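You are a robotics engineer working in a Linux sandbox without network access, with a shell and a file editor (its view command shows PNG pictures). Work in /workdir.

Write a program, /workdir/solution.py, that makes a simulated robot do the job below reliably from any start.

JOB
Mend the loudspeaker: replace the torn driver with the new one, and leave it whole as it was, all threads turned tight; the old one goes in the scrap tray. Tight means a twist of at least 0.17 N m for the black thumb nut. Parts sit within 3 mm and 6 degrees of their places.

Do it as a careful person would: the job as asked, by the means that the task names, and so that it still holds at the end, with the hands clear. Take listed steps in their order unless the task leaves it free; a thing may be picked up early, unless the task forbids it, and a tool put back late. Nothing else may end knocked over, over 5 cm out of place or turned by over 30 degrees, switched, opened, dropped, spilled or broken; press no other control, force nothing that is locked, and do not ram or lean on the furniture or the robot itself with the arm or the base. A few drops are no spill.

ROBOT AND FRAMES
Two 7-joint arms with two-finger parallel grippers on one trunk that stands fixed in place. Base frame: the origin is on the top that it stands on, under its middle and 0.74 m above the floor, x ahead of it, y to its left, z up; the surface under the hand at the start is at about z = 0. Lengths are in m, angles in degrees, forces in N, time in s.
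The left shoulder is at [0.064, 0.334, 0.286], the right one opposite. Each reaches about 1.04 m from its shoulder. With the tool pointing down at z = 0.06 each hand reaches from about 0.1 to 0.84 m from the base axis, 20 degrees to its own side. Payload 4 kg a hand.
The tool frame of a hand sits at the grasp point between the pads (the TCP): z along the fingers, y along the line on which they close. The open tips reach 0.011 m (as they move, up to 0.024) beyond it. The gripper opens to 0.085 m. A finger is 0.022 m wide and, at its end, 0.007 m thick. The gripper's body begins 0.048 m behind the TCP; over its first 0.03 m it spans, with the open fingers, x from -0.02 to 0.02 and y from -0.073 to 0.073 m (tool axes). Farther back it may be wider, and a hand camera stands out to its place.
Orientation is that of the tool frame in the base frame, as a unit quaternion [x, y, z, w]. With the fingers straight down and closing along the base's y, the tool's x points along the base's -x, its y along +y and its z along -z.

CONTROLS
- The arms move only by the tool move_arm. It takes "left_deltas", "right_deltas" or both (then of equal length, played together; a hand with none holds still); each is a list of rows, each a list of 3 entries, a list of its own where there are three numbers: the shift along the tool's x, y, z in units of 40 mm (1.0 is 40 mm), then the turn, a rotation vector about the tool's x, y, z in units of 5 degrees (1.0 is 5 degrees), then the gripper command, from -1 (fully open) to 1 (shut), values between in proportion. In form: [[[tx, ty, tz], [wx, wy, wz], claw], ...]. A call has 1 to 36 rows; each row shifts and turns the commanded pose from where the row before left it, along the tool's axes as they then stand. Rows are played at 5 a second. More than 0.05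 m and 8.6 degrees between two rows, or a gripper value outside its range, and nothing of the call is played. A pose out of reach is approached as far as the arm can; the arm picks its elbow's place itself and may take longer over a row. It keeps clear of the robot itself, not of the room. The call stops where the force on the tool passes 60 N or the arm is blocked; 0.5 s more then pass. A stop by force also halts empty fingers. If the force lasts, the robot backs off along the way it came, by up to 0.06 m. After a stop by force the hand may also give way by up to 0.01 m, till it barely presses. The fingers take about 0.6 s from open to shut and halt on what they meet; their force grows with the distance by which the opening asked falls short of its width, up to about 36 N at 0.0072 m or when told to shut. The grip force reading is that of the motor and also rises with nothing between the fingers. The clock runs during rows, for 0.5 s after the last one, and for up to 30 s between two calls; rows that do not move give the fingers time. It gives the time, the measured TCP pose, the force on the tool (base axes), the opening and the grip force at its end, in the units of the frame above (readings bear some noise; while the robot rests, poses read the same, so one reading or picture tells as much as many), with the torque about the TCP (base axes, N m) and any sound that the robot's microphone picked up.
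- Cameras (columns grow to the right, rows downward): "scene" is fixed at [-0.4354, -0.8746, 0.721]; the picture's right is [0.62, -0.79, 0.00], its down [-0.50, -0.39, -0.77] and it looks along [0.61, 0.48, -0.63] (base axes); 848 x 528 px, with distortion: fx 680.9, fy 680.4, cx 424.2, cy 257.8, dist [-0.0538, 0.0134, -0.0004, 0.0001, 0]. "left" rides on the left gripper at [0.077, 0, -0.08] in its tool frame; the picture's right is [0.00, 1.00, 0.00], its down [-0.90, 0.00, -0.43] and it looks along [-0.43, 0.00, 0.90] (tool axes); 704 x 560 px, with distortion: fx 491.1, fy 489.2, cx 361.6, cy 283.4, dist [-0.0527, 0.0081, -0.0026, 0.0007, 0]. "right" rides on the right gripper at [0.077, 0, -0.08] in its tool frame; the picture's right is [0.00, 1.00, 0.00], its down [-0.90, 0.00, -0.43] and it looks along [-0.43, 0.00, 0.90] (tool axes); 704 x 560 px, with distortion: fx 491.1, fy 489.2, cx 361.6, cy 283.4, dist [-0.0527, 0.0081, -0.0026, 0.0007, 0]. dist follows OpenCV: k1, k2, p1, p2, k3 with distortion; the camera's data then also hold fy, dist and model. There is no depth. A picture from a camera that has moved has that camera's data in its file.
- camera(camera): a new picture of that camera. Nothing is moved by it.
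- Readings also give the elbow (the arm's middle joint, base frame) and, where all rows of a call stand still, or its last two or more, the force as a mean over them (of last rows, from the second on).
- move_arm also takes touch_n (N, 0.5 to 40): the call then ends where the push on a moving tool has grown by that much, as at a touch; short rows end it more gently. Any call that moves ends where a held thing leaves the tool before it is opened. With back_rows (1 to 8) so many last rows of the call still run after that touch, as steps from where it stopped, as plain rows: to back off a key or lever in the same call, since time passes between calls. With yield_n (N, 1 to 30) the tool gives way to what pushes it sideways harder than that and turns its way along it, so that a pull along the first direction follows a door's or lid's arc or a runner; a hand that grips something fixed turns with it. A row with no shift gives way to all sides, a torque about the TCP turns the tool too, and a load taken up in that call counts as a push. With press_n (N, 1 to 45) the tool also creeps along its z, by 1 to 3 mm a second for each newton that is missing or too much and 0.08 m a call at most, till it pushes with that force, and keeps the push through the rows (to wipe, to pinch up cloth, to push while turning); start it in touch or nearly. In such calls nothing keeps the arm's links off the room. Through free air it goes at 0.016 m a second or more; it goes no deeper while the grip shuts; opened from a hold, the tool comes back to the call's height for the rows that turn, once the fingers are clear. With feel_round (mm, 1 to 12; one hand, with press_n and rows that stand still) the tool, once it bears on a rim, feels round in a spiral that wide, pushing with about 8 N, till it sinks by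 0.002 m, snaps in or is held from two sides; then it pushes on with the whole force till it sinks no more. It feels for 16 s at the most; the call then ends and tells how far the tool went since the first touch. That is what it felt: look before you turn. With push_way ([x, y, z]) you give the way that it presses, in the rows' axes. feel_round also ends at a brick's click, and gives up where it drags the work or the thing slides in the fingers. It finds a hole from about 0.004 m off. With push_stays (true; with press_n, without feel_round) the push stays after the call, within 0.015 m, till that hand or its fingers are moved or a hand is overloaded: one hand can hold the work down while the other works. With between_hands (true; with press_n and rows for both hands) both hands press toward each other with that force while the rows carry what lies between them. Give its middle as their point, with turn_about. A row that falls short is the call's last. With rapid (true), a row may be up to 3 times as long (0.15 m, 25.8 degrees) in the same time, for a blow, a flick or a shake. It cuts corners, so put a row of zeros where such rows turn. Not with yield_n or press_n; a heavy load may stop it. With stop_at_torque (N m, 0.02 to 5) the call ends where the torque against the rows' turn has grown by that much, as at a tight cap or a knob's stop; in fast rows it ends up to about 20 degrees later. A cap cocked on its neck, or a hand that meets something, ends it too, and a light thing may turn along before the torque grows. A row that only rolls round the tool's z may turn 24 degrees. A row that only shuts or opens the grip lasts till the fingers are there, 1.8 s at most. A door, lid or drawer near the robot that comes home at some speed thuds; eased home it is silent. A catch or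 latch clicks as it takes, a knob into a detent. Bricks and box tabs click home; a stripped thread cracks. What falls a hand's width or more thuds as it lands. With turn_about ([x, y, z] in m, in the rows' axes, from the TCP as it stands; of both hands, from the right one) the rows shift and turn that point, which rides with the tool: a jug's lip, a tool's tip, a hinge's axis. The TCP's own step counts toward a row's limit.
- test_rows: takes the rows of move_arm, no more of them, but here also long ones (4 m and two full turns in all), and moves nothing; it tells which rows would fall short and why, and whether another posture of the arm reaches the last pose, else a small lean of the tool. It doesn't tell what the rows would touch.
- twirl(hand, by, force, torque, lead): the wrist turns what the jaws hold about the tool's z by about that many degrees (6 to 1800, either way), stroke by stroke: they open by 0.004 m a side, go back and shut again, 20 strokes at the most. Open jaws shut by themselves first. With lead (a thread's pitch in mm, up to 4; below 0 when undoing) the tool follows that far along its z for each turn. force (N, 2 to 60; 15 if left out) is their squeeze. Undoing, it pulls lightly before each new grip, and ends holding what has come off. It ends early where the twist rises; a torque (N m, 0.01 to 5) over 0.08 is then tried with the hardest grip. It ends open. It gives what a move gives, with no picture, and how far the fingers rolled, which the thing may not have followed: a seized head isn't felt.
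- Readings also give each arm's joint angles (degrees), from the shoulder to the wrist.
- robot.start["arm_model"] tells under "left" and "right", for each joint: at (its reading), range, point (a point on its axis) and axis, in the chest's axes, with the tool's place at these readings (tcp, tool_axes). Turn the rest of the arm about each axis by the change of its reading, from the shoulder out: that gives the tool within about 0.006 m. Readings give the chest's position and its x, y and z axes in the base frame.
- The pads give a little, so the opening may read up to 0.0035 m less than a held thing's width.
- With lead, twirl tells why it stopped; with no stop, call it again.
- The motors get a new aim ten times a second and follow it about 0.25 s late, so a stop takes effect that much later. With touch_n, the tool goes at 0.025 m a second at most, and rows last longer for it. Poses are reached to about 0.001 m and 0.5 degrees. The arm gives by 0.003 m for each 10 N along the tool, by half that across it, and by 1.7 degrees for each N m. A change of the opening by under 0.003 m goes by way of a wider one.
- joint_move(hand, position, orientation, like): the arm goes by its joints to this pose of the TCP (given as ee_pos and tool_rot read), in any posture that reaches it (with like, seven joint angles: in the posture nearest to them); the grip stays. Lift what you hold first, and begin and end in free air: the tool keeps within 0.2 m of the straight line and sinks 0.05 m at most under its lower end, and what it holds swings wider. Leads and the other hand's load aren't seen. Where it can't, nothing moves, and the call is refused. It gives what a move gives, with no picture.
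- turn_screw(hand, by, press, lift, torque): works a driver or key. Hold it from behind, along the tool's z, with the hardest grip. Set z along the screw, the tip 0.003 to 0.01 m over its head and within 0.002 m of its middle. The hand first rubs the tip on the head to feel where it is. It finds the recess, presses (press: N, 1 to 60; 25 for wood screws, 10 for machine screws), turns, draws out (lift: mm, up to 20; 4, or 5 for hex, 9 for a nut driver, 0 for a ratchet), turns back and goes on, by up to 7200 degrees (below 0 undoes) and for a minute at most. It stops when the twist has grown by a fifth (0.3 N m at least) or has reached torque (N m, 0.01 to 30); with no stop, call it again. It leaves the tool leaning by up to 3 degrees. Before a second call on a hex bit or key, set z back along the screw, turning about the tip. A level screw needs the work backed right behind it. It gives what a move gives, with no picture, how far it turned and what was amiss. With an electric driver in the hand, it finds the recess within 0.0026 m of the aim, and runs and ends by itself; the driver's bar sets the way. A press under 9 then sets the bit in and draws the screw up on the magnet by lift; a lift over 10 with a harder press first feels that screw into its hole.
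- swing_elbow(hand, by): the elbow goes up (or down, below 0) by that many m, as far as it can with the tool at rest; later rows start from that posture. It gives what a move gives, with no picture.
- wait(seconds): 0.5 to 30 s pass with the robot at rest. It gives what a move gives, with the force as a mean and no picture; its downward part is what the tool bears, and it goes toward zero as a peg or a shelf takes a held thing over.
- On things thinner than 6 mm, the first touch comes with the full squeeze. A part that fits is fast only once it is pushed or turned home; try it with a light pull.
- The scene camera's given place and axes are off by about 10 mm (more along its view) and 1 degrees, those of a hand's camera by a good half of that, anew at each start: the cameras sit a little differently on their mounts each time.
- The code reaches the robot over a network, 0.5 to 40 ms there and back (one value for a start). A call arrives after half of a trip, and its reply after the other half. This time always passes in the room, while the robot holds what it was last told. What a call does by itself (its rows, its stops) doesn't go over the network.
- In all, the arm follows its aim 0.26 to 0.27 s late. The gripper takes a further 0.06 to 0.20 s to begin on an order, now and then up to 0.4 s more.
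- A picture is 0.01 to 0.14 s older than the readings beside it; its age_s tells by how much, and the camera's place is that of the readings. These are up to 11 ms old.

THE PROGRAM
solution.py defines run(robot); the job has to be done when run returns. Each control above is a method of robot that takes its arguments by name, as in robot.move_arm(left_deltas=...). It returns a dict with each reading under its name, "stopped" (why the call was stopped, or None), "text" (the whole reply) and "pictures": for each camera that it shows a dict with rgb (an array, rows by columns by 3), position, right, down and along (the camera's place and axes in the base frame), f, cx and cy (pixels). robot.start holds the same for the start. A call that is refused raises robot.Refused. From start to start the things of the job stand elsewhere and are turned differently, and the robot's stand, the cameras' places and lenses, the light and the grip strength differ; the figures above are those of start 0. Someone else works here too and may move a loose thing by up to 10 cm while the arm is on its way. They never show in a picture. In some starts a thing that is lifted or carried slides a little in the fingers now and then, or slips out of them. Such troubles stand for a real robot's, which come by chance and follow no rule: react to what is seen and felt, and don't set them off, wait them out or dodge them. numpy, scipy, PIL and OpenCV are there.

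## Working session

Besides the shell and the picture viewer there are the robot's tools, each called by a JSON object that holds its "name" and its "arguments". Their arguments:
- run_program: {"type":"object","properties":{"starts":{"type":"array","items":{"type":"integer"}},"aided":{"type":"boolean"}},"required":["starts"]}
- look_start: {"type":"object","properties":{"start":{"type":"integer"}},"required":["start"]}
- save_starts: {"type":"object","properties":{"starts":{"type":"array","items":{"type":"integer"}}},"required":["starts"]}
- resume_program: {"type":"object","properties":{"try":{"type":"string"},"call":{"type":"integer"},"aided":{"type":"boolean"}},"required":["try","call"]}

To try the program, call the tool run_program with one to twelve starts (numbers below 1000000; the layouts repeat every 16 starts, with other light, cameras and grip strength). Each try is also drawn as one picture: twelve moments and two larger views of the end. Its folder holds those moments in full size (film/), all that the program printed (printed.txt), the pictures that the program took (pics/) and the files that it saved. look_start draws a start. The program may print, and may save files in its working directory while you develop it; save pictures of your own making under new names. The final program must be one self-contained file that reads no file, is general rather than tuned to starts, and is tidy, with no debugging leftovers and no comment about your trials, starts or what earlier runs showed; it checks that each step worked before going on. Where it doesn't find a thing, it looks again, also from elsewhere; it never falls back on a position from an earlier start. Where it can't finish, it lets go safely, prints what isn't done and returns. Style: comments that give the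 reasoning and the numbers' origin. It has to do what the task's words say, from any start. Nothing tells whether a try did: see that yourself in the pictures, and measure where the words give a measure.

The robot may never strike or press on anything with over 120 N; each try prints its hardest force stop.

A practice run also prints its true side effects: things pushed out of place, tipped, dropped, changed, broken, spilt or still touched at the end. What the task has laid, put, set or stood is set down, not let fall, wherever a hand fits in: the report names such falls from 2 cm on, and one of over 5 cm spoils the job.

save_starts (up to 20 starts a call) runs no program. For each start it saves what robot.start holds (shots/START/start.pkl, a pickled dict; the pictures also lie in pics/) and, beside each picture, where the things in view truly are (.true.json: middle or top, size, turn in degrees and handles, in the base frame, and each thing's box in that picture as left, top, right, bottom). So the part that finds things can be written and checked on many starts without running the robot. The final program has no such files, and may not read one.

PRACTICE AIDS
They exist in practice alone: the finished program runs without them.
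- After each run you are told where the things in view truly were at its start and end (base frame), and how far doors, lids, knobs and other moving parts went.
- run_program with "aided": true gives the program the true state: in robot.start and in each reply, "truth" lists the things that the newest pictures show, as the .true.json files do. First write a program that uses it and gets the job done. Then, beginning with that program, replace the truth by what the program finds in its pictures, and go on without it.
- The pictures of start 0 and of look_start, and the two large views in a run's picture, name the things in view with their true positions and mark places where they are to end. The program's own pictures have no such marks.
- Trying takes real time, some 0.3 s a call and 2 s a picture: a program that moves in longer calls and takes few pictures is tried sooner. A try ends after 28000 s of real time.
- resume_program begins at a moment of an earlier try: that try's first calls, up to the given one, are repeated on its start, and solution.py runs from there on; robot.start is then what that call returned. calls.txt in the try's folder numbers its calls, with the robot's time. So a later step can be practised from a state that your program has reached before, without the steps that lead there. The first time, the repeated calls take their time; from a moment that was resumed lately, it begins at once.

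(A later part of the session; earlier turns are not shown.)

```bash
cd /workdir; cat dev/src/g_job.py
```

```text
# ---------------------------------------------------------------- the job

ON_TABLE, IN_TRAY, IN_PLACE = "on the table", "in the scrap tray", "in its place"
YAWS = np.arange(0, 360, 5)
TILTS = (0, 6, -6, 12, -12, 18, -18, 24, -24, 30, -30, 36, -36)
STEEP = (42, -42, 48, -48, 54, 60, 66)    # for fallen parts; tilted back more, the camera would touch
# The wrist's torque is read to about 0.01 N m, and free turning takes up to 0.02 of it.
ASKED, TIGHT = 0.17, 0.22
SHORTEST = 30    # stroke that is worth making


class Job(Scout):

    # ---- planning

    def grips_at(self, arm, hold, feet, yaws):
        """The hand's poses with a part's foot at feet, and what speaks against each."""
        poses = arm.unwound(hold.poses(feet, yaws))
        cost = self.cost(arm, raised(poses, hold.sunk), hold.kind.width + SPARE, but=hold.part)
        return poses, cost + 0.3 * arm.strain(hold.hover(poses, np.atleast_2d(feet)[0]))

    def goals(self, part, where):
        """Places for a part's foot, and what speaks against each."""
        if where is ON_TABLE:
            return self.bench.spots(part.kind.upright)
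        foot = np.r_[self.bench.tray[:2], TRAY_FLOOR] if where is IN_TRAY else self.bench.in_cabinet(part.socket)
        return foot[None], np.zeros(1)

    def best_placing(self, arm, hold, goals, yaws):
        """The cost, the pose and the foot of the best way to set a part down."""
        if not len(goals[0]):
            return np.inf, None, None
        feet, yaw = np.repeat(goals[0], len(yaws), 0), np.tile(yaws, len(goals[0]))
        poses, cost = self.grips_at(arm, hold, feet, yaw)
        cost += np.repeat(goals[1], len(yaws))
        if hold.kind.lean % 180 and not feet[:, 2].any():    # it is yet to be swung upright from there
            lying = replace(hold.part, kind=hold.kind)
            cost += np.min([self.grips_at(arm, Hold.planned(lying, tilt, turn), feet, yaw + hold.turn - turn)[1]
                            for tilt, turn in ((-30, 0), (36, 180))], 0)
        return cost.min(), poses[cost.argmin()], feet[cost.argmin()]

    def plan_pick(self, part, where, choices):
        """The best arm and grip to take a part somewhere, of choices (arm, tilt). Returns the
        arm, the hold, the pose that takes it, and the pose, the foot and the kind it ends as."""
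        if part.kind.lean:
            return self.plan_righting(part, where)
        goals, best, least = self.goals(part, where), None, np.inf
        for arm, tilt in choices:
            hold = Hold.planned(part, tilt)
            takes, cost = self.grips_at(arm, hold, part.foot, YAWS)
            cost += 1.5 * (arm is not self.busy) + 0.3 * arm.effort(takes)
            if cost.min() >= least:
                continue
            if part.kind is GRILLE and where is IN_PLACE:    # it goes back the way round it was
                puts, more = self.grips_at(arm, hold, goals[0][0], YAWS + self.bench.cabinet[2] - part.yaw)
                cost += more
                put, foot = puts[cost.argmin()], goals[0][0]
            else:
                more, put, foot = self.best_placing(arm, hold, goals, YAWS[::4] if where is ON_TABLE else YAWS)
                cost += more
            if cost.min() < least:
                best, least = (arm, hold, takes[cost.argmin()], put, foot, part.kind), cost.min()
        if best is None:
            raise NoWay(f"no grip brings {part.name} {where}")
        return best

    def plan_righting(self, part, where):
        """The same for a fallen part, which is gripped across its axis and swung upright. If there
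        is little room for that, it is first moved as it lies; as such it also goes into the tray."""
        kind, goals = part.kind, [goal[:12] for goal in self.goals(part, where)]
        ends, best, least = [*kind.nearer_upright(), kind], None, np.inf
        prices = [(8 + 30 * part.shifts if end is kind else end.lean / 30) * (where is ON_TABLE) for end in ends]
        for tilt, arm, turn in product(TILTS + STEEP, self.arms, (0, 180)):
            hold = Hold.planned(part, tilt, turn)
            takes, cost = self.grips_at(arm, hold, part.foot, part.yaw - turn + np.arange(0, 360, kind.period))
            take, cost = takes[cost.argmin()], cost.min() + 1.5 * (arm is not self.busy)
            if kind.period == 120 and tilt * heading(turn)[0] > -20:    # the fingers would meet the grille's lugs
                continue
            for after, price in zip(map(hold.swung, ends), prices):
                if min(STEEP) <= after.tilt <= max(STEEP) and cost + price < least:
                    more, put, foot = self.best_placing(arm, after, goals, YAWS[::4])
                    if cost + price + more < least:
                        best, least = (arm, hold, take, put, foot, after.kind), cost + price + more
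        if best is None:
            raise NoWay(f"no grip gets hold of {part.name} as it lies")
        return best

    def plan_turning(self, nut, choices):
        """The arm, the hold, the yaws and the easiest of them, for strokes that are long and
        easy. In strokes of over 192 degrees the arm swings its elbow far out to help the wrist."""
        seat, best, least = self.bench.in_cabinet(nut.socket), None, np.inf
        for arm, tilt in choices:
            hold = Hold.planned(nut, tilt)
            yaws = bearing(seat[:2] - arm.column) + np.arange(-20, 21) * ROW_TURN
            cost = self.grips_at(arm, hold, seat, yaws)[1] + abs(tilt) / 4 + 0.5 * (arm is not self.busy)
            if not nut.mounted and not arm.hold:
                cost += self.grips_at(arm, hold, nut.foot, YAWS[::2])[1].min()
            for rows in range(6, 25):
                worst = np.lib.stride_tricks.sliding_window_view(cost, rows + 1).max(1) + 80 / rows
                if worst.min() < least:
                    span = slice(worst.argmin(), worst.argmin() + rows + 1)
                    best, least = (arm, hold, yaws[span], yaws[span][cost[span].argmin()]), worst.min()
        if best is None:
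            raise NoWay(f"no hand can turn {nut.name}")
        return best

    def stroke_ends(self, arm, hold, yaws):
        """The least and the greatest of some yaws that the robot says a hand at a nut gets to."""
        foot, ends = hold.part.foot, []
        self.make_room(arm, list(hold.poses(foot, yaws)))
        for side in (yaws[yaws < arm.pose[3] - 1][::-1], yaws[yaws > arm.pose[3] + 1]):
            side = np.r_[arm.pose[3], side]
            for poses in (hold.poses(foot, side), hold.hover(hold.poses(foot, side), foot)):
                crowded = np.flatnonzero(np.isinf(self.crowding(arm, poses, [self.other(arm).pose])))
                for short in (arm.first_short(poses), *crowded[:1]):
                    if short is not None:
                        side = side[:max(short - 1, 1)]
            ends.append(side[-1])
        return ends

    def turning_choices(self):
        return [(arm, tilt) for tilt in (0, 5, -5, 10, -10) for arm in self.arms]

    def ready(self, arm):
        """An arm's camera is measured before the arm first works. Then the plan is made anew."""
        if not arm.mount.any():
            self.calibrate(arm)
            raise Replan("the arm has been elsewhere meanwhile")

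    # ---- taking and setting down

    def close_in(self, arm, hold, yaw):
        """From above a part, look at it and bring the open fingers round it."""
        part, kind = hold.part, hold.kind
        arm.grip(kind.width + SPARE)
        picture = self.look(arm)
        if part.mounted and not self.see_cabinet(picture):
            self.find_cabinet()
            raise Replan("the cabinet was moved")
        # A nut on its stud is best placed by the cabinet, whose long edges fit to 0.1 mm. So
        # is any other part that sits in it too crooked to be recognised. A fallen part may be
        # hidden from here.
        if not (part.mounted and kind is NUT or self.see_part(picture, part) or part.mounted or part.examined):
            self.find_part(part, part.foot)
            raise Replan(f"{part.name} was moved")
        if kind.lean:
            yaw += wrap(part.yaw - hold.turn - yaw, kind.period)
        pose = arm.unwound(hold.poses(part.foot, yaw))[0]
        arm.move(raised(pose, arm.pose[2] - pose[2]))
        arm.move(raised(pose, kind.height - hold.lowest() + 0.005), step=0.02)
        part.handled = True
        if arm.creep(pose[2]):
            arm.blocked.append(pose)
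            raise Trouble(f"the fingers met something beside {part.name}")

    def shut(self, arm, part):
        arm.grip(0)
        if not arm.grips(part.kind):
            part.lose(part.foot)
            raise Trouble(f"the fingers shut to {arm.width:.3f} on {part.name}")

    def draw_out(self, arm, kind, z):
        """Lift a gripped part to where the hand is at height z; False if it holds fast, and then
        the hand is back where it was. The cabinet tips at a pull of 4 N on a stud, and lifts at
        8 N in its middle, where a driver's 1.5 N come on top."""
        pose, force = arm.pose, 2.5 if kind is NUT else 5.5
        stuck = arm.creep(min(pose[2] + 0.004, z), 0.0006, force) or arm.creep(z, 0.0012, force + 0.5)
        if stuck:
            arm.move(pose, step=0.002)
        return not stuck

    def take_up(self, arm, hold):
        """Lift the gripped part; False if it holds fast."""
        part, kind, pose = hold.part, hold.kind, arm.pose
        foot = (part.foot - arm.place) @ arm.axes * (1, 0, 1)    # the fingers centre it
        arm.hold = Hold(part, kind, foot, hold.tilt, part.yaw - arm.measured()[3] if kind is GRILLE else hold.turn)
        if part.mounted and not self.draw_out(arm, kind, pose[2] + kind.entry - kind.seat + 0.004):
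            arm.hold = None
            return False
        above = hold.hover(pose, part.foot)
        part.lose(part.foot)
        self.bench.refresh()
        arm.move(above, step=0.01)
        self.look(arm)
        return True

    def locate(self, part):
        """Find a part if it was lost, and stand it up if it has fallen over and is no scrap."""
        for _ in range(6):
            if part.foot is None and not self.holder(part):
                self.find_part(part, part.last)
            if not part.kind.lean or part is self.bench.torn:
                return
            self.put(self.holder(part) or self.pick(part, ON_TABLE, []), ON_TABLE)
        raise Trouble(f"{part.name} does not stand up")

    def pick(self, part, where, choices):
        def go():
            if part.kind.lean and where is IN_PLACE:
                raise Trouble(f"{part.name} has fallen over")
            arm, hold, take, put, foot, end = self.plan_pick(part, where, choices)
            self.ready(arm)
            above = hold.hover(take, part.foot)
            self.travel(arm, above, [take, *self.route(arm, above, hold.hover(put, foot)), put])
            self.close_in(arm, hold, take[3])
            return arm, hold, end
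        arm, hold, end = persist(go)
        self.shut(arm, part)
        if not self.take_up(arm, hold):
            raise Trouble(f"{part.name} is stuck")
        part.shifts = part.shifts + 1 if end.lean and end is part.kind else 0
        if end is not part.kind:
            arm.hold, part.kind = arm.hold.swung(end), end
        return arm

    def aim(self, arm, where, foot, yaw):
        """Look at the held part and at its goal; returns the foot and the yaw for it now."""
        bench, hold, picture = self.bench, arm.hold, self.look(arm)
        if where is ON_TABLE:
            patch = np.concatenate([circle(share * hold.kind.radius, 0, foot[:2]) for share in (0.4, 0.8, 1.2)])
            odd = picture.red | picture.wood | picture.yellow | (picture.darkness(151) > 0.45)
            if hold.sure and picture.sample(odd, patch).mean() > 0.1:
                bench.shunned.append(foot)
                raise Replan("something is on that spot")
            return foot, yaw
        # The finger ends clear what lies under them by 3 mm, but by only 1.7 round the ring.
        if where is IN_PLACE and (not hold.sure or hold.sunk > (0.0015 if hold.kind is RING else 0.0023)):
            raise NoWay(f"{hold.part.name} has slid in the fingers")
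        if not (self.see_tray if where is IN_TRAY else self.see_cabinet)(picture):
            (self.find_tray if where is IN_TRAY else self.find_cabinet)()
            raise Replan("the goal was moved")
        if hold.kind is GRILLE:
            yaw = bench.cabinet[2] - hold.turn
        return self.goals(hold.part, where)[0][0], yaw

    def seat(self, arm, foot, yaw):
        """Lower the held part into its place in the cabinet; returns where its foot is."""
        hold, kind = arm.hold, arm.hold.kind
        depth = kind.entry - kind.seat
        for count in range(6):
            arm.move(raised(arm.unwound(hold.poses(foot, yaw))[0], depth + 0.005), step=0.015)
            foot, yaw = self.aim(arm, IN_PLACE, foot, yaw)
            pose = arm.unwound(hold.poses(foot, yaw))[0]
            arm.move(raised(pose, depth + 0.003))
            # A part that catches stays too high by half of depth or more, or by 7 mm.
            enough = pose[2] + min(depth / 3, 0.003)
            if not arm.creep(pose[2] - 0.006):
                raise Trouble(f"nothing bears {hold.part.name} in its place")
            # The arm lands within 1 mm, which is often too much for a nut but seldom for the rest.
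            if arm.place[2] > enough and (kind is NUT or count > 1):
                arm.feel_round()
            if arm.place[2] < enough or not self.draw_out(arm, kind, pose[2] + depth + 0.004):
                return foot
        raise Trouble(f"{hold.part.name} will not go in")

    def lower(self, arm, where, yaws=YAWS):
        """Carry the held part to its goal and lower it till it rests there; returns its foot."""
        hold = arm.hold

        def go():
            tried = YAWS[::4] if where is ON_TABLE else yaws
            if hold.kind is GRILLE and where is IN_PLACE:
                tried = [self.bench.cabinet[2] - hold.turn]
            cost, pose, foot = self.best_placing(arm, hold, self.goals(hold.part, where), tried)
            if np.isinf(cost):
                raise NoWay(f"{hold.part.name} cannot be set down {where} in this grip")
            self.travel(arm, hold.hover(pose, foot), [pose])
            foot, yaw = self.aim(arm, where, foot, pose[3])
            if where is IN_PLACE:
                return self.seat(arm, foot, yaw)
            pose = arm.unwound(hold.poses(foot, yaw))[0]
            doubt = 0.003 + hold.sunk if hold.sure else 0.015
            arm.move(raised(pose, doubt + 0.005), step=0.015)
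            if arm.creep(pose[2] - doubt - 0.003) and arm.place[2] < pose[2] + doubt:
                return foot
            self.bench.shunned.append(foot)
            arm.move(hold.hover(pose, foot), step=0.01)
            raise Replan("the part does not rest where it should")
        return persist(go)

    def let_go(self, arm, foot, mounted):
        part, turn = arm.hold.part, arm.hold.turn
        part.foot, part.yaw, part.mounted = foot, arm.measured()[3] + turn, mounted
        arm.hold = None
        self.bench.refresh()

    def put(self, arm, where):
        """Set the held part down, let go, and see that it is there."""
        hold, part = arm.hold, arm.hold.part
        foot = self.lower(arm, where)
        self.let_go(arm, foot, where is IN_PLACE)
        arm.grip(part.kind.width + SPARE)
        arm.move(hold.hover(arm.pose, foot), step=0.01)
        picture = self.look(arm)
        if part.mounted and self.see_cabinet(picture):
            foot = part.foot
        seen = not part.kind.lean and self.see_part(picture, part)    # one that leans may roll on
        if where is IN_PLACE and not (seen and length(part.foot - foot) < 0.002):
            raise Trouble(f"{part.name} is not seen {where}")
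        if not seen:
            self.find_part(part, foot)
        if where is IN_TRAY and self.bench.ground(part.foot) != TRAY_FLOOR:
            raise Trouble(f"{part.name} is not seen {where}")

    def holder(self, part):
        return next((arm for arm in self.arms if arm.hold and arm.hold.part is part), None)

    def bring(self, part, where):
        """Take a part somewhere, by way of the table if no one grip will do for both ends."""
        choices = [(arm, tilt) for tilt in TILTS for arm in self.arms]
        for _ in range(4):
            self.locate(part)
            if where is ON_TABLE and part.foot is not None and part.foot[2] == 0:
                return
            try:
                self.put(self.holder(part) or self.pick(part, where, choices), where)
                if where is not ON_TABLE:
                    return
            except NoWay:
                if part.foot is not None:
                    self.bench.shunned.append(part.foot)
                self.put(self.holder(part) or self.pick(part, ON_TABLE, choices), ON_TABLE)
        raise NoWay(f"no grip brings {part.name} {where}")

    # ---- the nuts

    def sweep(self, arm, hold, yaw):
        """The poses that take the hand round a nut to some yaw."""
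        count = int(abs(yaw - arm.pose[3]) / (ROW_TURN + 0.1)) + 1
        return hold.poses(hold.part.foot, np.linspace(arm.pose[3], yaw, count + 1)[1:])

    def stroke(self, arm, hold, yaw, **options):
        """Turn a gripped nut till the hand has some yaw; True if a torque ended the stroke."""
        nut, before = hold.part, arm.measured()[3]
        poses = self.sweep(arm, hold, yaw)
        poses[:, 2] = arm.pose[2] + PITCH * (poses[:, 3] - arm.pose[3]) / 360
        stopped = arm.play([arm.pose, *poses], **options)
        nut.undone += arm.measured()[3] - before
        # The hand gives way to the nut, but not without end, or it would walk the cabinet away.
        if abs(arm.torque) < 0.06:
            seen = self.bench.in_cabinet(nut.socket)
            nut.foot[:2] = np.clip(nut.foot + 0.3 * (arm.place - arm.pose[:3]), seen - 0.001, seen + 0.001)[:2]
        return stopped

    def regrip(self, arm, hold, yaw):
        """Let go of a nut, turn the hand to some yaw, and grip the nut again."""
        arm.grip(NUT.width + 0.008)
        arm.move(*self.sweep(arm, hold, yaw))
        self.shut(arm, hold.part)

    def grip_nut(self, nut):
        """Grip a nut on its stud; returns the arm, the hold and the yaws at a stroke's ends."""
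        def go():
            arm, hold, yaws, easiest = self.plan_turning(nut, self.turning_choices())
            self.ready(arm)
            pose = hold.poses(nut.foot, easiest)[0]
            self.travel(arm, hold.hover(pose, nut.foot), [pose])
            low, high = self.stroke_ends(arm, hold, yaws)
            if high - low < SHORTEST:
                arm.refuse([pose], "the hand cannot turn there")
            self.close_in(arm, hold, easiest)
            return arm, hold, low, high
        arm, *rest = persist(go)
        self.shut(arm, nut)
        return arm, *rest

    def spin_off(self, arm, hold, low, high):
        """Seen from above, a nut comes off as the yaw grows. Past its thread it only spins."""
        nut = hold.part
        while nut.undone < (NUT_TURNS + 4) * 360:
            self.stroke(arm, hold, high)
            if nut.undone > NUT_TURNS * 360 + 120 and self.take_up(arm, hold):
                return
            self.regrip(arm, hold, low)
        nut.undone = NUT_TURNS * 360
        raise Trouble(f"{nut.name} does not come off")

    def unscrew(self, nut):
        self.locate(nut)
        if nut.mounted:
            self.spin_off(*self.grip_nut(nut))
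        self.bring(nut, ON_TABLE)

    def spin_on(self, arm, hold, low, high):
        """Turn a gripped nut till it is tight; False if it never gets so, or does far too soon.

        Long strokes take it to 60 degrees before its seat. There its torque grows by 0.006 N m
        a degree, so from then on the steps are as short as the torque that is missing asks.
        Weak fingers slip over the knurl before TIGHT. The readings then fall between the
        torque's peaks, so the longer that goes on, the less they need to be over ASKED."""
        nut, twist, most, past = hold.part, 0.0, 0.0, 0.0
        while most < np.interp(past, (40, 60, 200), (TIGHT, ASKED + 0.025, ASKED + 0.01)):
            if nut.undone < -2 * 360:
                return False
            if arm.pose[3] - low < 4:
                self.regrip(arm, hold, high)
            by, before = np.clip((TIGHT + 0.03 - twist) / 0.01, 4, 24), nut.undone
            if nut.undone - 60 > by and twist < 0.1:
                stopped = self.stroke(arm, hold, max(arm.pose[3] - nut.undone + 60, low), stop_at_torque=0.25)
            else:
                stopped = self.stroke(arm, hold, max(arm.pose[3] - by, low))
            past += (before - nut.undone) * (most > 0.12)
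            twist = 0.1 if stopped else arm.twist()
            most = max(most, twist)
        return nut.undone + past < 360

    def set_on(self, nut):
        """Put a nut on its stud and keep hold of it; returns the same as grip_nut."""
        arm = self.holder(nut)
        if not arm:
            if nut.foot[2] > 0:
                self.bring(nut, ON_TABLE)
            arm, hold, *_ = self.plan_turning(nut, self.turning_choices())
            self.pick(nut, IN_PLACE, [(arm, hold.tilt)])
        try:
            _, hold, yaws, _ = self.plan_turning(nut, [(arm, arm.hold.tilt)])
            foot = self.lower(arm, IN_PLACE, yaws[len(yaws) // 3:])
        except NoWay:
            self.put(arm, ON_TABLE)
            raise
        held = arm.hold
        self.let_go(arm, foot, True)
        nut.undone = NUT_TURNS * 360
        low, high = self.stroke_ends(arm, hold, yaws)
        # The first stroke is made before the fingers let go, so that the thread has the nut.
        self.stroke(arm, held, low, stop_at_torque=0.25)
        if high - low < SHORTEST:
            raise Trouble(f"the hand cannot turn {nut.name} in this grip")
        self.regrip(arm, hold, high)
        return arm, hold, low, high

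    def screw_on(self, nut):
        self.locate(nut)
        nut.undone = min(nut.undone, NUT_TURNS * 360)
        arm, hold, low, high = self.grip_nut(nut) if nut.mounted else self.set_on(nut)
        if not self.spin_on(arm, hold, low, high):
            turned, nut.undone = NUT_TURNS * 360 - nut.undone, max(nut.undone, 0)
            self.regrip(arm, hold, low)
            self.spin_off(arm, hold, low, high)
            raise Trouble(f"{nut.name} was not tight on its seat after {turned:.0f} degrees")
        arm.grip(NUT.width + SPARE)
        self.rise(arm, arm.pose[2] + 0.035)

    # ---- all in order

    def recover(self, height=0.2):
        """Open the fingers that carry nothing, so that they lift nothing, and draw back."""
        for arm in self.arms:
            if arm.hold and (arm.hold.part.mounted or not arm.grips(arm.hold.kind)):
                arm.hold.part.last, arm.hold = arm.place, None
            if not arm.hold and arm.opening == 0:
                arm.grip(min(arm.width + SPARE, FULL_OPENING))
            self.rise(arm, height)

    def steps(self):
        bench = self.bench
        return [("find the things", self.survey),
                *((f"take off {nut.name}", partial(self.unscrew, nut)) for nut in bench.nuts),
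                *((f"put {part.name} {where}", partial(self.bring, part, where)) for part, where in (
                    (bench.grille, ON_TABLE), (bench.ring, ON_TABLE), (bench.torn, IN_TRAY),
                    (bench.new, IN_PLACE), (bench.ring, IN_PLACE), (bench.grille, IN_PLACE))),
                *((f"screw on {nut.name}", partial(self.screw_on, nut)) for nut in bench.nuts)]

    def mend(self):
        steps = self.steps()
        for number, (name, step) in enumerate(steps):
            if not self.attempt(name, step):
                print("Not done:", "; ".join(name for name, _ in steps[number:]))
                break
        else:
            print("The loudspeaker is mended.")
        self.attempt("take the hands away", self.stand_back)

    def attempt(self, name, step):
        """Try a step till it works, or till the same trouble has come three times in a row."""
        troubles = []
        while len(troubles) < 8 and (len(troubles) < 3 or len(set(troubles[-3:])) > 1):
            for arm in self.arms:
                arm.refused.clear()
            try:
                if troubles:
                    self.recover()
                step()
                return True
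            except (Trouble, self.robot.Refused) as trouble:
                print(f"Trying to {name}: {trouble}")
                troubles.append(str(trouble))
        return False

    def stand_back(self):
        self.recover()
        for arm in self.arms:
            if arm.hold:
                self.put(arm, ON_TABLE)
        self.recover(0.26)


def run(robot):
    Job(robot).mend()
```

```bash
cd /workdir; cat dev/src/c_arm.py dev/src/e_pilot.py
```

```text
# ---------------------------------------------------------------- the arms

# Link lengths are those of robot.start["arm_model"]. The elbow folds till the wrist is 0.243
# from the shoulder and stretches till it is 0.735; a few mm of that are left unused.
SHOULDER_Z, UPPER_ARM, FOREARM, HAND = 0.2858, 0.4208, 0.3143, 0.3095
NEAREST, FARTHEST = 0.250, 0.730
COLUMNS = {"left": np.array([0.06, 0.33]), "right": np.array([0.06, -0.33])}
CAMERA = np.array([0.077, 0, -0.0795])
CAMERA_AXES = np.array([[0, -0.903, -0.43], [1, 0, 0], [0, -0.43, 0.903]])
# Radii of balls that hold an arm: four each along upper arm, forearm and hand, and the camera.
BALLS = np.array([46, 46, 46, 70, 46, 46, 46, 50, 50, 60, 75, 60, 40]) / 1000
FULL_OPENING, FINGER_HALF = 0.085, 0.011
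SPARE = 0.012    # how much wider than a part the fingers open for it
ROW_TURN = 8.0   # a row may turn the tool by 8.6 degrees


def finger_end(opening):
    """How far the finger ends stand beyond the TCP; they swing on links of 57 mm."""
    return np.sqrt(0.0571 ** 2 - (opening / 2 - 0.0049) ** 2) - 0.0334


def hand_pieces(opening):
    """The hand as convex pieces in the tool frame; the two fingers come first."""
    end, inner, knuckle = finger_end(opening), opening / 2, 0.0635 + 0.13 * opening
    across = np.linspace(-FINGER_HALF, FINGER_HALF, 5)
    finger = np.concatenate([block(across, (inner, inner + thick), end - up) for up, thick in
                             ((0, 0.007), (0.007, 0.0075), (0.015, 0.0115), (0.026, 0.014), (0.038, 0.014))])
    # A link's outer face gets points 1 cm apart, so that no corner of a thing passes between.
    links = np.concatenate([block(np.linspace(-half, half, 5), out, z) for half, out, z in
                            np.linspace((0.014, inner + 0.027, end - 0.04), (0.02, knuckle, -0.05), 5)]
                           + [block((-0.014, 0.014), inner - 0.004, end - 0.04),
                              block((-0.02, 0.02), 0.01, -0.05), block((-0.02, 0.02), (0.01, knuckle), -0.085)])
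    body = np.r_[block((0.065, 0.1), (-0.02, 0, 0.02), (-0.08, -0.115)),   # the camera
                 block(-0.058, (-0.025, 0.025), (-0.085, -0.122)),         # the cable box
                 block(0.085, (-0.047, 0, 0.047), (-0.145, -0.17)),        # the wrist's own camera
                 np.concatenate([circle(0.046, -up, count=8) for up in (0.1, 0.17, 0.24, HAND)])]
    return [finger, finger * (1, -1, 1), links, links * (1, -1, 1), body]


def placed(points, poses):
    """Points of the tool frame in the base frame, for each of some poses."""
    return np.einsum("pij,nj->pni", down(poses[:, 3], poses[:, 4]), points) + poses[:, None, :3]


def raised(pose, by):
    return pose + np.array([0, 0, by, 0, 0])


def poses_with(point, at, yaw, tilt):
    """The poses that bring a point of the tool frame to at."""
    yaw, tilt = np.broadcast_arrays(np.atleast_1d(yaw), tilt)
    return np.c_[at - (down(yaw, tilt) @ np.asarray(point)[..., None])[..., 0], yaw, tilt]


@dataclass
class Hold:
    """How a part sits in the fingers: its foot in the tool frame, the tool's tilt at which it
    rests as its kind does, and its yaw less the tool's."""
    part: Part
    kind: Kind
    foot: np.ndarray
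    tilt: float
    turn: float
    sunk: float = 0.0    # how much deeper than planned it sits
    sure: bool = True    # False if it was not recognised in the last picture

    @classmethod
    def planned(cls, part, tilt, turn=0.0):
        """A tilted finger's corner dips, so it grips higher; but at least the part's top 5 mm.
        A fallen part is low, and is gripped nearer to that corner instead."""
        kind, slope = part.kind, np.sin(np.radians(tilt))
        lack = max(kind.floor + FINGER_HALF * abs(slope) - kind.grip, 0)
        aside, higher = (-lack / slope, 0) if kind.lean and lack else (0, min(lack, kind.height - 0.005 - kind.grip))
        end = np.array([aside, 0, finger_end(kind.width)])
        return cls(part, kind, end - down(0, tilt).T @ UP * (kind.grip + higher), tilt, turn)

    def swung(self, kind):
        """The same grip on a fallen part, swung about the line on which the fingers close."""
        tilt = self.tilt + (self.kind.lean - kind.lean) * np.sign(heading(self.turn)[0])
        waist = self.foot + self.axes() @ UP * self.kind.waist
        return Hold(self.part, kind, waist - down(0, tilt).T @ UP * kind.waist, tilt, self.turn + ROLL * (not kind.lean))

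    def lowest(self):
        """The height of the fingers' lowest corner above the part's foot."""
        return ((hand_pieces(self.kind.width)[0] - self.foot) @ self.axes())[:, 2].min()

    def axes(self):
        return down(0, self.tilt).T @ spin(self.turn)

    def poses(self, foot, yaw):
        return poses_with(self.foot, foot, yaw, self.tilt)

    def hover(self, poses, foot):
        """The poses from which a part is looked at: with the fingers well above it, and over the
        cabinet high enough for it to pass the nuts, whose tops are at 0.125 at the most."""
        return raised(poses, max(0.035, self.kind.height - self.lowest() + 0.012, (0.13 - foot[2]) * (foot[2] > 0.04)))

    def points(self):
        kind = self.kind
        return drum(kind.radius, 0, kind.height)[::4] @ self.axes().T + self.foot


def fit_hold(picture, hold, tool, place):
    """Correct a hold by a picture of the fingers; False if the part isn't seen in them."""
    kind = hold.kind
    middle = UP * kind.grip    # if it turns in the fingers, it does so about this point

    def pose(values):
        axes = tool @ down(0, values[3]).T @ spin(values[4])
        return axes, place + tool @ values[:3] - axes @ middle

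    guess = np.r_[hold.foot + hold.axes() @ middle, hold.tilt, hold.turn]
    # A nut's outline tells its tilt from its distance too poorly for both to be left open.
    loose = np.array([0.003, 0.0005, 0.003, 0.7 if kind is NUT else 2, 3 if kind is GRILLE else 1e-6])
    best, share = None, 0
    if kind is GRILLE:
        match = match_dots(picture, *pose(guess), 0.015)
        if match is not None:
            best, share = fit_dots(picture, pose, guess, loose, *match[2:]), 1
    else:
        for z, x, _ in block((0, 0.004, -0.004, 0.008), (0, 0.004, -0.004), 0):    # it may have slid
            values, fits = fit([picture], kind.outlines, pose, guess + (x, 0, z, 0, 0), loose, 10)
            if fits > share + 0.05:
                best, share = values, fits
            if share > 0.8:
                break
    if share < FITS:
        return False
    hold.tilt, hold.turn = best[3:]
    hold.foot = best[:3] - hold.axes() @ middle
    hold.sunk = max(Hold.planned(hold.part, hold.tilt).lowest() - hold.lowest(), 0)
    return True


class Arm:
    """One arm. The robot takes steps from the pose that it was last told, which it does not
    report; aim is the estimate of it, kept true by the readings after each free move."""

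    def __init__(self, robot, side):
        self.robot, self.side, self.column = robot, side, COLUMNS[side]
        self.hand = 1 if side == "right" else -1    # the arms' joints turn in mirror image
        self.mount = np.zeros(6)                    # the camera's true seat, once measured
        self.tone = None                            # the table's warmth in that camera
        self.bias = np.zeros(3)                     # what the hand's place is more than it reads
        self.hold = None
        self.refused = []                           # poses that are out of reach for now
        self.blocked = []                           # poses that it met something on the way to
        self.read(robot.start)
        self.opening = min(self.width, FULL_OPENING)
        self.resync()

    def read(self, reply):
        self.place = np.array(reply[self.side + "_ee_pos"]) + self.bias
        self.axes = Rotation.from_quat(reply[self.side + "_tool_rot"]).as_matrix()
        self.width = reply[self.side + "_gripper_width"]
        self.joints = np.array(reply[self.side + "_joint angles"])
        self.elbow = np.array(reply[self.side + "_elbow"])
        self.force = np.array(reply[self.side + "_ft_force"])
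        self.torque = reply[self.side + "_wrist_torque"][2]

    def read_camera(self, data):
        """The hand's place reads up to 1.5 mm off, alike for all poses near each other, but the
        place that comes with its camera's picture does not."""
        seen = np.c_[data["right"], data["down"], data["along"]] @ CAMERA_AXES.T
        self.axes = Rotation.from_matrix(seen).as_matrix()
        change = data["position"] - self.axes @ CAMERA - self.place
        self.bias, self.place, self.aim = self.bias + change, self.place + change, (self.aim[0] + change, self.aim[1])

    def measured(self):
        """The pose as read; of its yaws, 360 apart, the one that fits the last joint."""
        rough = bearing(self.place[:2] - self.column) + self.hand * self.joints[6]
        yaw = rough + wrap(bearing(self.axes[:, 1]) + 90 - rough)
        return np.r_[self.place, yaw, np.degrees(np.arctan2(self.axes[:2, 2] @ heading(yaw), -self.axes[2, 2]))]

    def resync(self):
        self.pose, self.aim, self.trust = self.measured(), (self.place, self.axes), 1.0

    def outward(self, poses):
        return bearing(poses[..., :2] - self.column)

    def unwound(self, poses):
        """The same poses with the yaws that the last joint reaches from its middle."""
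        poses = np.array(poses, float)
        poses[..., 3] = self.outward(poses) + wrap(poses[..., 3] - self.outward(poses))
        return poses

    def links(self, poses):
        """Shoulder, elbow (on top), wrist and TCP for each pose."""
        shoulder = np.r_[self.column, SHOULDER_Z]
        reach = poses[:, :3] - HAND * down(poses[:, 3], poses[:, 4])[:, :, 2] - shoulder
        span, out = length(reach), length(reach[:, :2])
        lift = np.arctan2(reach[:, 2], out) + np.arccos(np.clip(
            (span ** 2 + UPPER_ARM ** 2 - FOREARM ** 2) / (2 * span * UPPER_ARM), -1, 1))
        elbow = UPPER_ARM * np.c_[reach[:, :2] * (np.cos(lift) / out)[:, None], np.sin(lift)]
        return np.stack([0 * reach, elbow, reach, poses[:, :3] - shoulder], 1) + shoulder

    def bones(self, poses):
        """For each pose, the middles of BALLS."""
        links, share = self.links(poses), np.linspace(0.25, 1, 4)[:, None]
        along = links[:, :-1, None] * (1 - share) + links[:, 1:, None] * share
        return np.concatenate([along.reshape(len(poses), 12, 3), placed(CAMERA[None] - UP * 0.03, poses)], 1)

    def strain(self, poses):
        """0 for poses that are easy for the arm, about 1 near its limits and inf beyond."""
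        shoulder, elbow, wrist, tcp = np.moveaxis(self.links(poses), 1, 0)
        span = length(wrist - shoulder)
        bend = np.degrees(np.arccos(np.clip(((wrist - elbow) * (tcp - wrist)).sum(1) / FOREARM / HAND, -1, 1)))
        roll = np.abs(wrap(poses[:, 3] - self.outward(poses)))
        cost = (np.maximum(0.30 - span, 0) / 0.05 + np.maximum(span - 0.705, 0) / 0.025
                + np.maximum(25 - bend, 0) / 15 + (roll / 190) ** 4 + (poses[:, 4] / 30) ** 2)
        # The wrist bends by 117 degrees at most and rolls by 175, some of which a tilt uses up.
        able = ((span > NEAREST) & (span < FARTHEST) & (bend > 10) & (bend < 112)
                & (roll < 161 - np.abs(poses[:, 4])) & (np.abs(self.outward(poses)) < 150))
        for shunned, price in ((self.refused, 5), (self.blocked, np.inf)):
            for pose in shunned:
                apart = length(np.c_[(poses - pose)[:, :3] / 0.06, wrap((poses - pose)[:, 3:]) / (40, 12)])
                cost += np.where(apart < 0.1, price, 0) + 3 * np.exp(-apart ** 2)
        return np.where(able, cost, np.inf)

    def refuse(self, poses, reason):
        self.refused += poses
        raise Replan(reason)

    def effort(self, poses):
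        return 2 * length(poses[:, :3] - self.pose[:3]) + np.abs(poses[:, 3] - self.pose[3]) / 400

    def within_reach(self, poses):
        """The poses, raised or lowered as far as the elbow's range asks."""
        wrist = self.links(poses)[:, 2]
        out, high = length(wrist[:, :2] - self.column), wrist[:, 2] - SHOULDER_Z
        lowest = np.where(out < NEAREST + 0.01, np.sqrt(np.maximum((NEAREST + 0.01) ** 2 - out ** 2, 0)), -1)
        highest = np.sqrt(np.maximum((FARTHEST - 0.001) ** 2 - out ** 2, 0))
        return poses + np.outer(np.clip(high, lowest, highest) - high, np.eye(5)[2])

    def rows(self, poses, most=np.inf):
        """What a row would have to turn by more than most is left to the rows after it."""
        rows, (place, axes) = [], self.aim
        claw = float(np.clip(1 - 2 * self.opening / FULL_OPENING, -1, 1))
        for pose in poses:
            turn = Rotation.from_matrix(axes.T @ down(pose[3], pose[4])).as_rotvec(degrees=True)
            turn /= max(length(turn) / most, 1)
            rows.append([np.round(axes.T @ (pose[:3] - place) / 0.04, 6).tolist(),
                         np.round(turn / 5, 6).tolist(), claw])
            place, axes = pose[:3], axes @ Rotation.from_rotvec(turn, degrees=True).as_matrix()
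        return rows

    def first_short(self, poses):
        """The number of the first pose that the robot says it would not reach, or None."""
        reply = self.robot.test_rows(**{self.side + "_deltas": self.rows(poses)})
        short = re.search(r"fall short\D*(\d+)", reply["text"])
        return int(short.group(1)) - 1 if short else None

    def play(self, poses, **options):
        """One row for each pose. True if the touch or torque that options ask for ended it."""
        for first in range(0, len(poses), 36):
            chunk = poses[first:first + 36]
            reply = self.robot.move_arm(**{self.side + "_deltas": self.rows(chunk, 8.55)}, **options)
            self.read(reply)
            if reply["stopped"]:
                self.resync()
                if "left the tool" in reply["stopped"]:
                    raise Dropped("it left the fingers")
                if "asked" not in reply["stopped"] and "feel_round" not in options:
                    self.blocked.append(self.pose)
                    raise Trouble(reply["stopped"])
                if "touch_n" in options:    # the aim stays on the rows' line, which is upright
                    self.pose = np.r_[chunk[-1][:2], self.place[2], chunk[-1][3:]]
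                    self.aim = self.pose[:3], down(*self.pose[3:])
                return True
            self.pose = np.array(chunk[-1])
            self.aim = self.pose[:3], down(*self.pose[3:])
        return False

    def astray(self):
        """Whether the hand is farther from its aim than loads and the last mm explain."""
        return (length(self.place - self.aim[0]) > 0.007
                or Rotation.from_matrix(self.aim[1].T @ self.axes).magnitude() > np.radians(3))

    def steps(self, corners, step, turn=ROW_TURN):
        """Poses through some corners; the first one only takes up the error of the aim."""
        poses, last = [self.pose], self.pose
        for corner in corners:
            change = corner - last
            count = int(max(length(change[:3]) / step, length(change[3:]) / turn) - 1e-6) + 1
            poses += [last + change * (k + 1) / count for k in range(count)]
            last = corner
        return poses

    def move(self, *corners, step=0.04):
        """Go through free air, and rest long enough for a sharp, true picture."""
        self.play(self.steps(corners, step) + [corners[-1]] * 2)
        if self.astray():
            self.play([corners[-1]] * 4)
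        if self.astray() and length(self.force) < 8:    # nothing holds it, so the aim may be wrong
            self.resync()
            self.play(self.steps(corners[-1:], 0.01) + [corners[-1]] * 2)
        if self.astray():
            self.resync()
            raise Trouble(f"the {self.side} arm fell short")
        # Each move ends a fresh half mm off, so a reading counts fully only after a stop.
        place, axes = self.aim
        error = Rotation.from_matrix(axes.T @ self.axes).as_rotvec()
        self.aim = (place + self.trust * (self.place - place),
                    axes @ Rotation.from_rotvec(self.trust * error).as_matrix())
        self.trust = max(0.3, self.trust / (1 + self.trust))

    def creep(self, z, step=0.0012, force=3.0):
        """Go straight up or down to height z; True if the tool met something on the way.
        A stop comes 0.26 s late, so rows of 1.2 mm add some 5 N to the force."""
        return self.play(self.steps([raised(self.pose, z - self.pose[2])], step), touch_n=force)

    def feel_round(self):
        """Press lightly down and circle, till what bears on a rim sinks into its hole."""
        self.play([self.pose] * 2, press_n=5, feel_round=4, push_way=(-UP @ self.aim[1]).tolist())
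        self.resync()

    def twist(self):
        """The torque about the upright. A reading scatters by 0.025 N m, so one that may be
        more than scatter is checked by five more."""
        readings = [self.torque]
        while len(readings) < 6 and abs(readings[0]) > 0.08:
            self.read(self.robot.wait(seconds=0.5))
            readings.append(self.torque)
        return abs(np.mean(readings))

    def grip(self, opening):
        if abs(opening - self.opening) > 1e-4:
            self.opening = opening
            self.aim, aim = (self.pose[:3], down(*self.pose[3:])), self.aim
            self.play([self.pose])    # a row of zeros lasts till the fingers are there
            self.aim = aim

    def grips(self, kind):
        return self.opening == 0 and kind.upright.width - 0.004 < self.width < kind.width + 0.003

    def raise_elbow(self, drift):
        """An elbow that has drifted sideways sweeps over things; on top it is out of the way."""
        if length(self.elbow - self.links(self.pose[None])[0, 1]) > drift:
            self.read(self.robot.swing_elbow(hand=self.side, by=0.4))
            self.resync()

    def standing(self, radius, angle, z):
        """Poses with the hand upright and the wrist unrolled, by their place round the column."""
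        radius, angle, z = np.broadcast_arrays(radius, angle, z)
        return np.c_[self.column + radius[:, None] * heading(angle), z, angle, 0 * z]

    def untwist(self):
        """Turn the first and the third joint against each other, which moves only the upright
        upper arm, till the third is at its middle."""
        self.read(self.robot.joint_move(
            hand=self.side, position=(self.place - self.bias).tolist(),
            orientation=Rotation.from_matrix(self.axes).as_quat().tolist(),
            like=[self.hand * float(self.outward(self.pose)), 0, 0, 90, 0, 90, 0]))
        self.resync()

    def covers(self):
        """The arm's links as convex pieces, to be left out of other cameras' pictures."""
        joints = [np.r_[self.column, 0.06], np.r_[self.column, SHOULDER_Z], self.elbow,
                  self.place - HAND * self.axes[:, 2], self.place - 0.08 * self.axes[:, 2]]
        ball = np.concatenate([circle(np.cos(a), np.sin(a), count=10) for a in np.radians([-60, -20, 20, 60])])
        return [np.r_[a + radius * ball, b + radius * ball]
                for a, b, radius in zip(joints, joints[1:], (0.06, 0.075, 0.07, 0.09))]


# ---------------------------------------------------------------- getting about

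def persist(action):
    """Plan and try an action until the robot agrees that its poses are in reach."""
    for _ in range(25):
        try:
            return action()
        except Replan:
            pass
    raise NoWay("no arm gets there")


class Pilot:
    """Takes the hands from place to place, clear of the things and of each other."""

    def __init__(self, robot):
        self.robot = robot
        self.arms = [Arm(robot, side) for side in COLUMNS]
        self.busy = None    # the arm that moved last
        self.bench = Bench([arm.place[:2] for arm in self.arms]
                           + [np.array(robot.start["pictures"]["scene"]["position"][:2])])

    def other(self, arm):
        return self.arms[arm is self.arms[0]]

    def cost(self, arm, poses, opening, **options):
        """What speaks against each pose: the arm's strain, the hand or the elbow being near
        things, and the arm being near the pole or the other arm's shoulder."""
        cost = arm.strain(poses)
        able = np.isfinite(cost)
        links = arm.links(poses[able])
        apart = length(links[:, 2, :2] - self.other(arm).column)
        cost[able] += (self.bench.hazard(poses[able], opening, **options)
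                       + self.bench.walled(links) + (np.maximum(0.25 - apart, 0) / 0.1) ** 2
                       + (np.maximum(0.17 - from_pole(arm.bones(poses[able])).min(1), 0) / 0.06) ** 2)
        return cost

    def crowding(self, arm, poses, others):
        """The cost of an arm's nearness, at each pose, to the other arm at any of its poses."""
        own, theirs = arm.bones(np.array(poses)), self.other(arm).bones(np.array(others))
        gaps = np.min([cKDTree(theirs[:, k]).query(own)[0] - radius for k, radius in enumerate(BALLS)], 0) - BALLS
        return np.where(gaps.min(1) > 0.012, ((np.maximum(0.15 - gaps, 0) / 0.05) ** 2).mean(1), np.inf)

    def route(self, arm, start, goal, others=()):
        """The way up, round the arm's column and down again, no higher than it has to be, and
        clear of the other arm if that has to stay in some poses."""
        def polar(pose):
            outward = arm.outward(pose)
            return np.r_[length(pose[:2] - arm.column), outward, pose[2], pose[3] - outward, pose[4]]

        apart = length(goal[:3] - start[:3])
        share = np.linspace(0, 1, int(max(apart / 0.025, length(goal[3:] - start[3:]) / 6)) + 2)[:, None]
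        # The hand turns in the middle of the way, since there may be little room at its ends.
        late = np.clip(1.5 * share - 0.25, 0, 1)
        radius, angle, z, roll, tilt = (polar(start) + np.c_[share, share, share, late, late]
                                        * (polar(goal) - polar(start))).T
        swell = np.minimum(1.3 * np.sin(np.pi * share[:, 0]), 1)
        load = arm.hold.points() if arm.hold else None
        venture = 1.5 * self.bench.beyond([start, goal]).max()
        best, least = None, np.inf
        # At 0.2 the hand passes over cabinet and nuts. A load is carried as low as it can be.
        for height in (0, *[max(start[2], goal[2])] * bool(arm.hold), 0.2, 0.26, HIGH)[int(apart > 0.03):]:
            for bulge in (0, 0.06, -0.06, 0.12, -0.12, 0.2, -0.2):
                detour, out = 4 * height + 5 * abs(bulge), radius + bulge * swell
                if detour >= least or out.min() < min(radius.min(), 0.15):
                    continue
                way = arm.within_reach(np.c_[arm.column + out[:, None] * heading(angle),
                                             np.maximum(z, height), roll + angle, tilt])
                hazard = self.bench.hazard(way, arm.width, load=load, venture=venture)
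                if others:
                    hazard += self.crowding(arm, way, others)
                if np.isinf(hazard[0]):    # it has to get away from where it is
                    hazard[:np.isfinite(hazard).argmax()] = 5
                cost = hazard + 0.3 * np.minimum(arm.strain(way), 20) + self.bench.walled(arm.links(way))
                if detour + (cost.max() + cost.mean()) / 2 < least:
                    best, least = [*way, way[-1], goal], detour + (cost.max() + cost.mean()) / 2
        if best is None:
            arm.refuse([goal], "no way is clear")
        return [best[0], *best]    # the doubled poses keep the arm from cutting the corners

    def drive(self, arm, way, onward=()):
        """Go along a way, if it and the poses that are to follow are in reach."""
        legs = [leg for leg in (way, list(onward)) if leg]
        rows = [(leg[k], leg[-1]) for leg in legs
                for k in np.unique(np.linspace(0, len(leg) - 1, 36 // len(legs)).astype(int))]
        short = arm.first_short([pose for pose, _ in rows])
        if short is not None:
            arm.refuse(rows[short], "the robot would fall short")
        arm.trust = 1.0    # a small error in the aim's axes adds up over a long way
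        beyond = self.bench.beyond(way)
        sure = np.r_[beyond > beyond[0] + 0.005, True].argmax()    # the rest is gone by touch
        # The arm picks its elbow's place itself. Where a wall may be near, it is watched closely.
        stage = 10 if self.bench.room(arm.links(np.array(way))[:, 1]).min() < 0.25 else sure
        try:
            for first in range(0, sure, stage):
                arm.move(*way[:sure][first:first + stage])
                arm.raise_elbow(0.04 if self.bench.room(arm.elbow) < 0.15 else 0.1)
            # Loads and scatter make up 4 N at the most.
            if length(arm.force) > 10 or (way[sure:] and arm.play(arm.steps(way[sure:], 0.002), touch_n=4)):
                raise Trouble(f"the {arm.side} hand touches something")
        except Dropped:
            raise
        except Trouble:
            arm.blocked.append(way[-1])
            arm.resync()
            arm.raise_elbow(0.04)
            gone = length(np.array(way)[:, :3] - arm.place).argmin()
            arm.move(*way[gone::-1][:6])
            raise

    def make_room(self, arm, poses):
        """Take the other arm aside if these poses come near it; False if it finds no place."""
        idle = self.other(arm)
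        angle, radius, z = block(np.arange(-120, 121, 10), (0.24, 0.31, 0.38, 0.46, 0.55), (HIGH, 0.42)).T
        stands = np.r_[[idle.pose], idle.standing(radius, angle, z)]
        crowding = self.crowding(idle, stands, poses)
        if crowding[0] < 0.2:
            return True
        cost = self.cost(idle, stands, idle.width, venture=0 if idle.blocked else 0.12)
        cost = 0.5 * cost + 2 * crowding + 0.3 * idle.effort(stands)
        cost[0] = min(cost[0], 2 * crowding[0] + 3) - 0.5
        for index in np.argsort(cost)[:25]:
            if cost[index] < cost[0]:
                with suppress(Replan):
                    self.drive(idle, self.route(idle, idle.pose, stands[index], [arm.pose]))
                    return True
        return np.isfinite(cost[0])

    def folded(self, arm):
        """A pose close by in which the upper arm stands upright."""
        poses = arm.standing(FOREARM, arm.outward(arm.pose) + np.arange(-60, 61, 15), SHOULDER_Z + UPPER_ARM - HAND)
        return poses[(self.cost(arm, poses, arm.width, venture=0.12) + arm.effort(poses)).argmin()]

    def travel(self, arm, goal, onward=()):
        """Go to goal, with the other arm out of the way of that and of the poses to follow."""
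        # Working close to its column, an arm may end up with two joints half a turn round,
        # near their ends. From there much is out of its reach.
        if abs(arm.joints[2]) > 100 and length(goal[:3] - arm.pose[:3]) > 0.08:
            with suppress(Replan, self.robot.Refused):
                self.go(arm, self.folded(arm))
                arm.untwist()
        self.go(arm, goal, onward)

    def go(self, arm, goal, onward=()):
        def drive_to(pose, then=()):
            self.drive(arm, self.route(arm, arm.pose, pose, [self.other(arm).pose]), then)

        def has_room():
            return self.make_room(arm, [*self.route(arm, arm.pose, goal)[3:], *onward])
        if not has_room():
            with suppress(Replan):    # this arm may itself be what bars the other's way
                drive_to(self.folded(arm))
            if not has_room():
                arm.refuse([goal], "the other arm is in the way")
        drive_to(goal, onward)
        self.busy = arm

    def rise(self, arm, z):
        """Go straight up to height z, or as far as the arm reaches."""
        if arm.pose[2] < z:
            arm.move(arm.within_reach(raised(arm.pose, z - arm.pose[2])[None])[0], step=0.02)
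```

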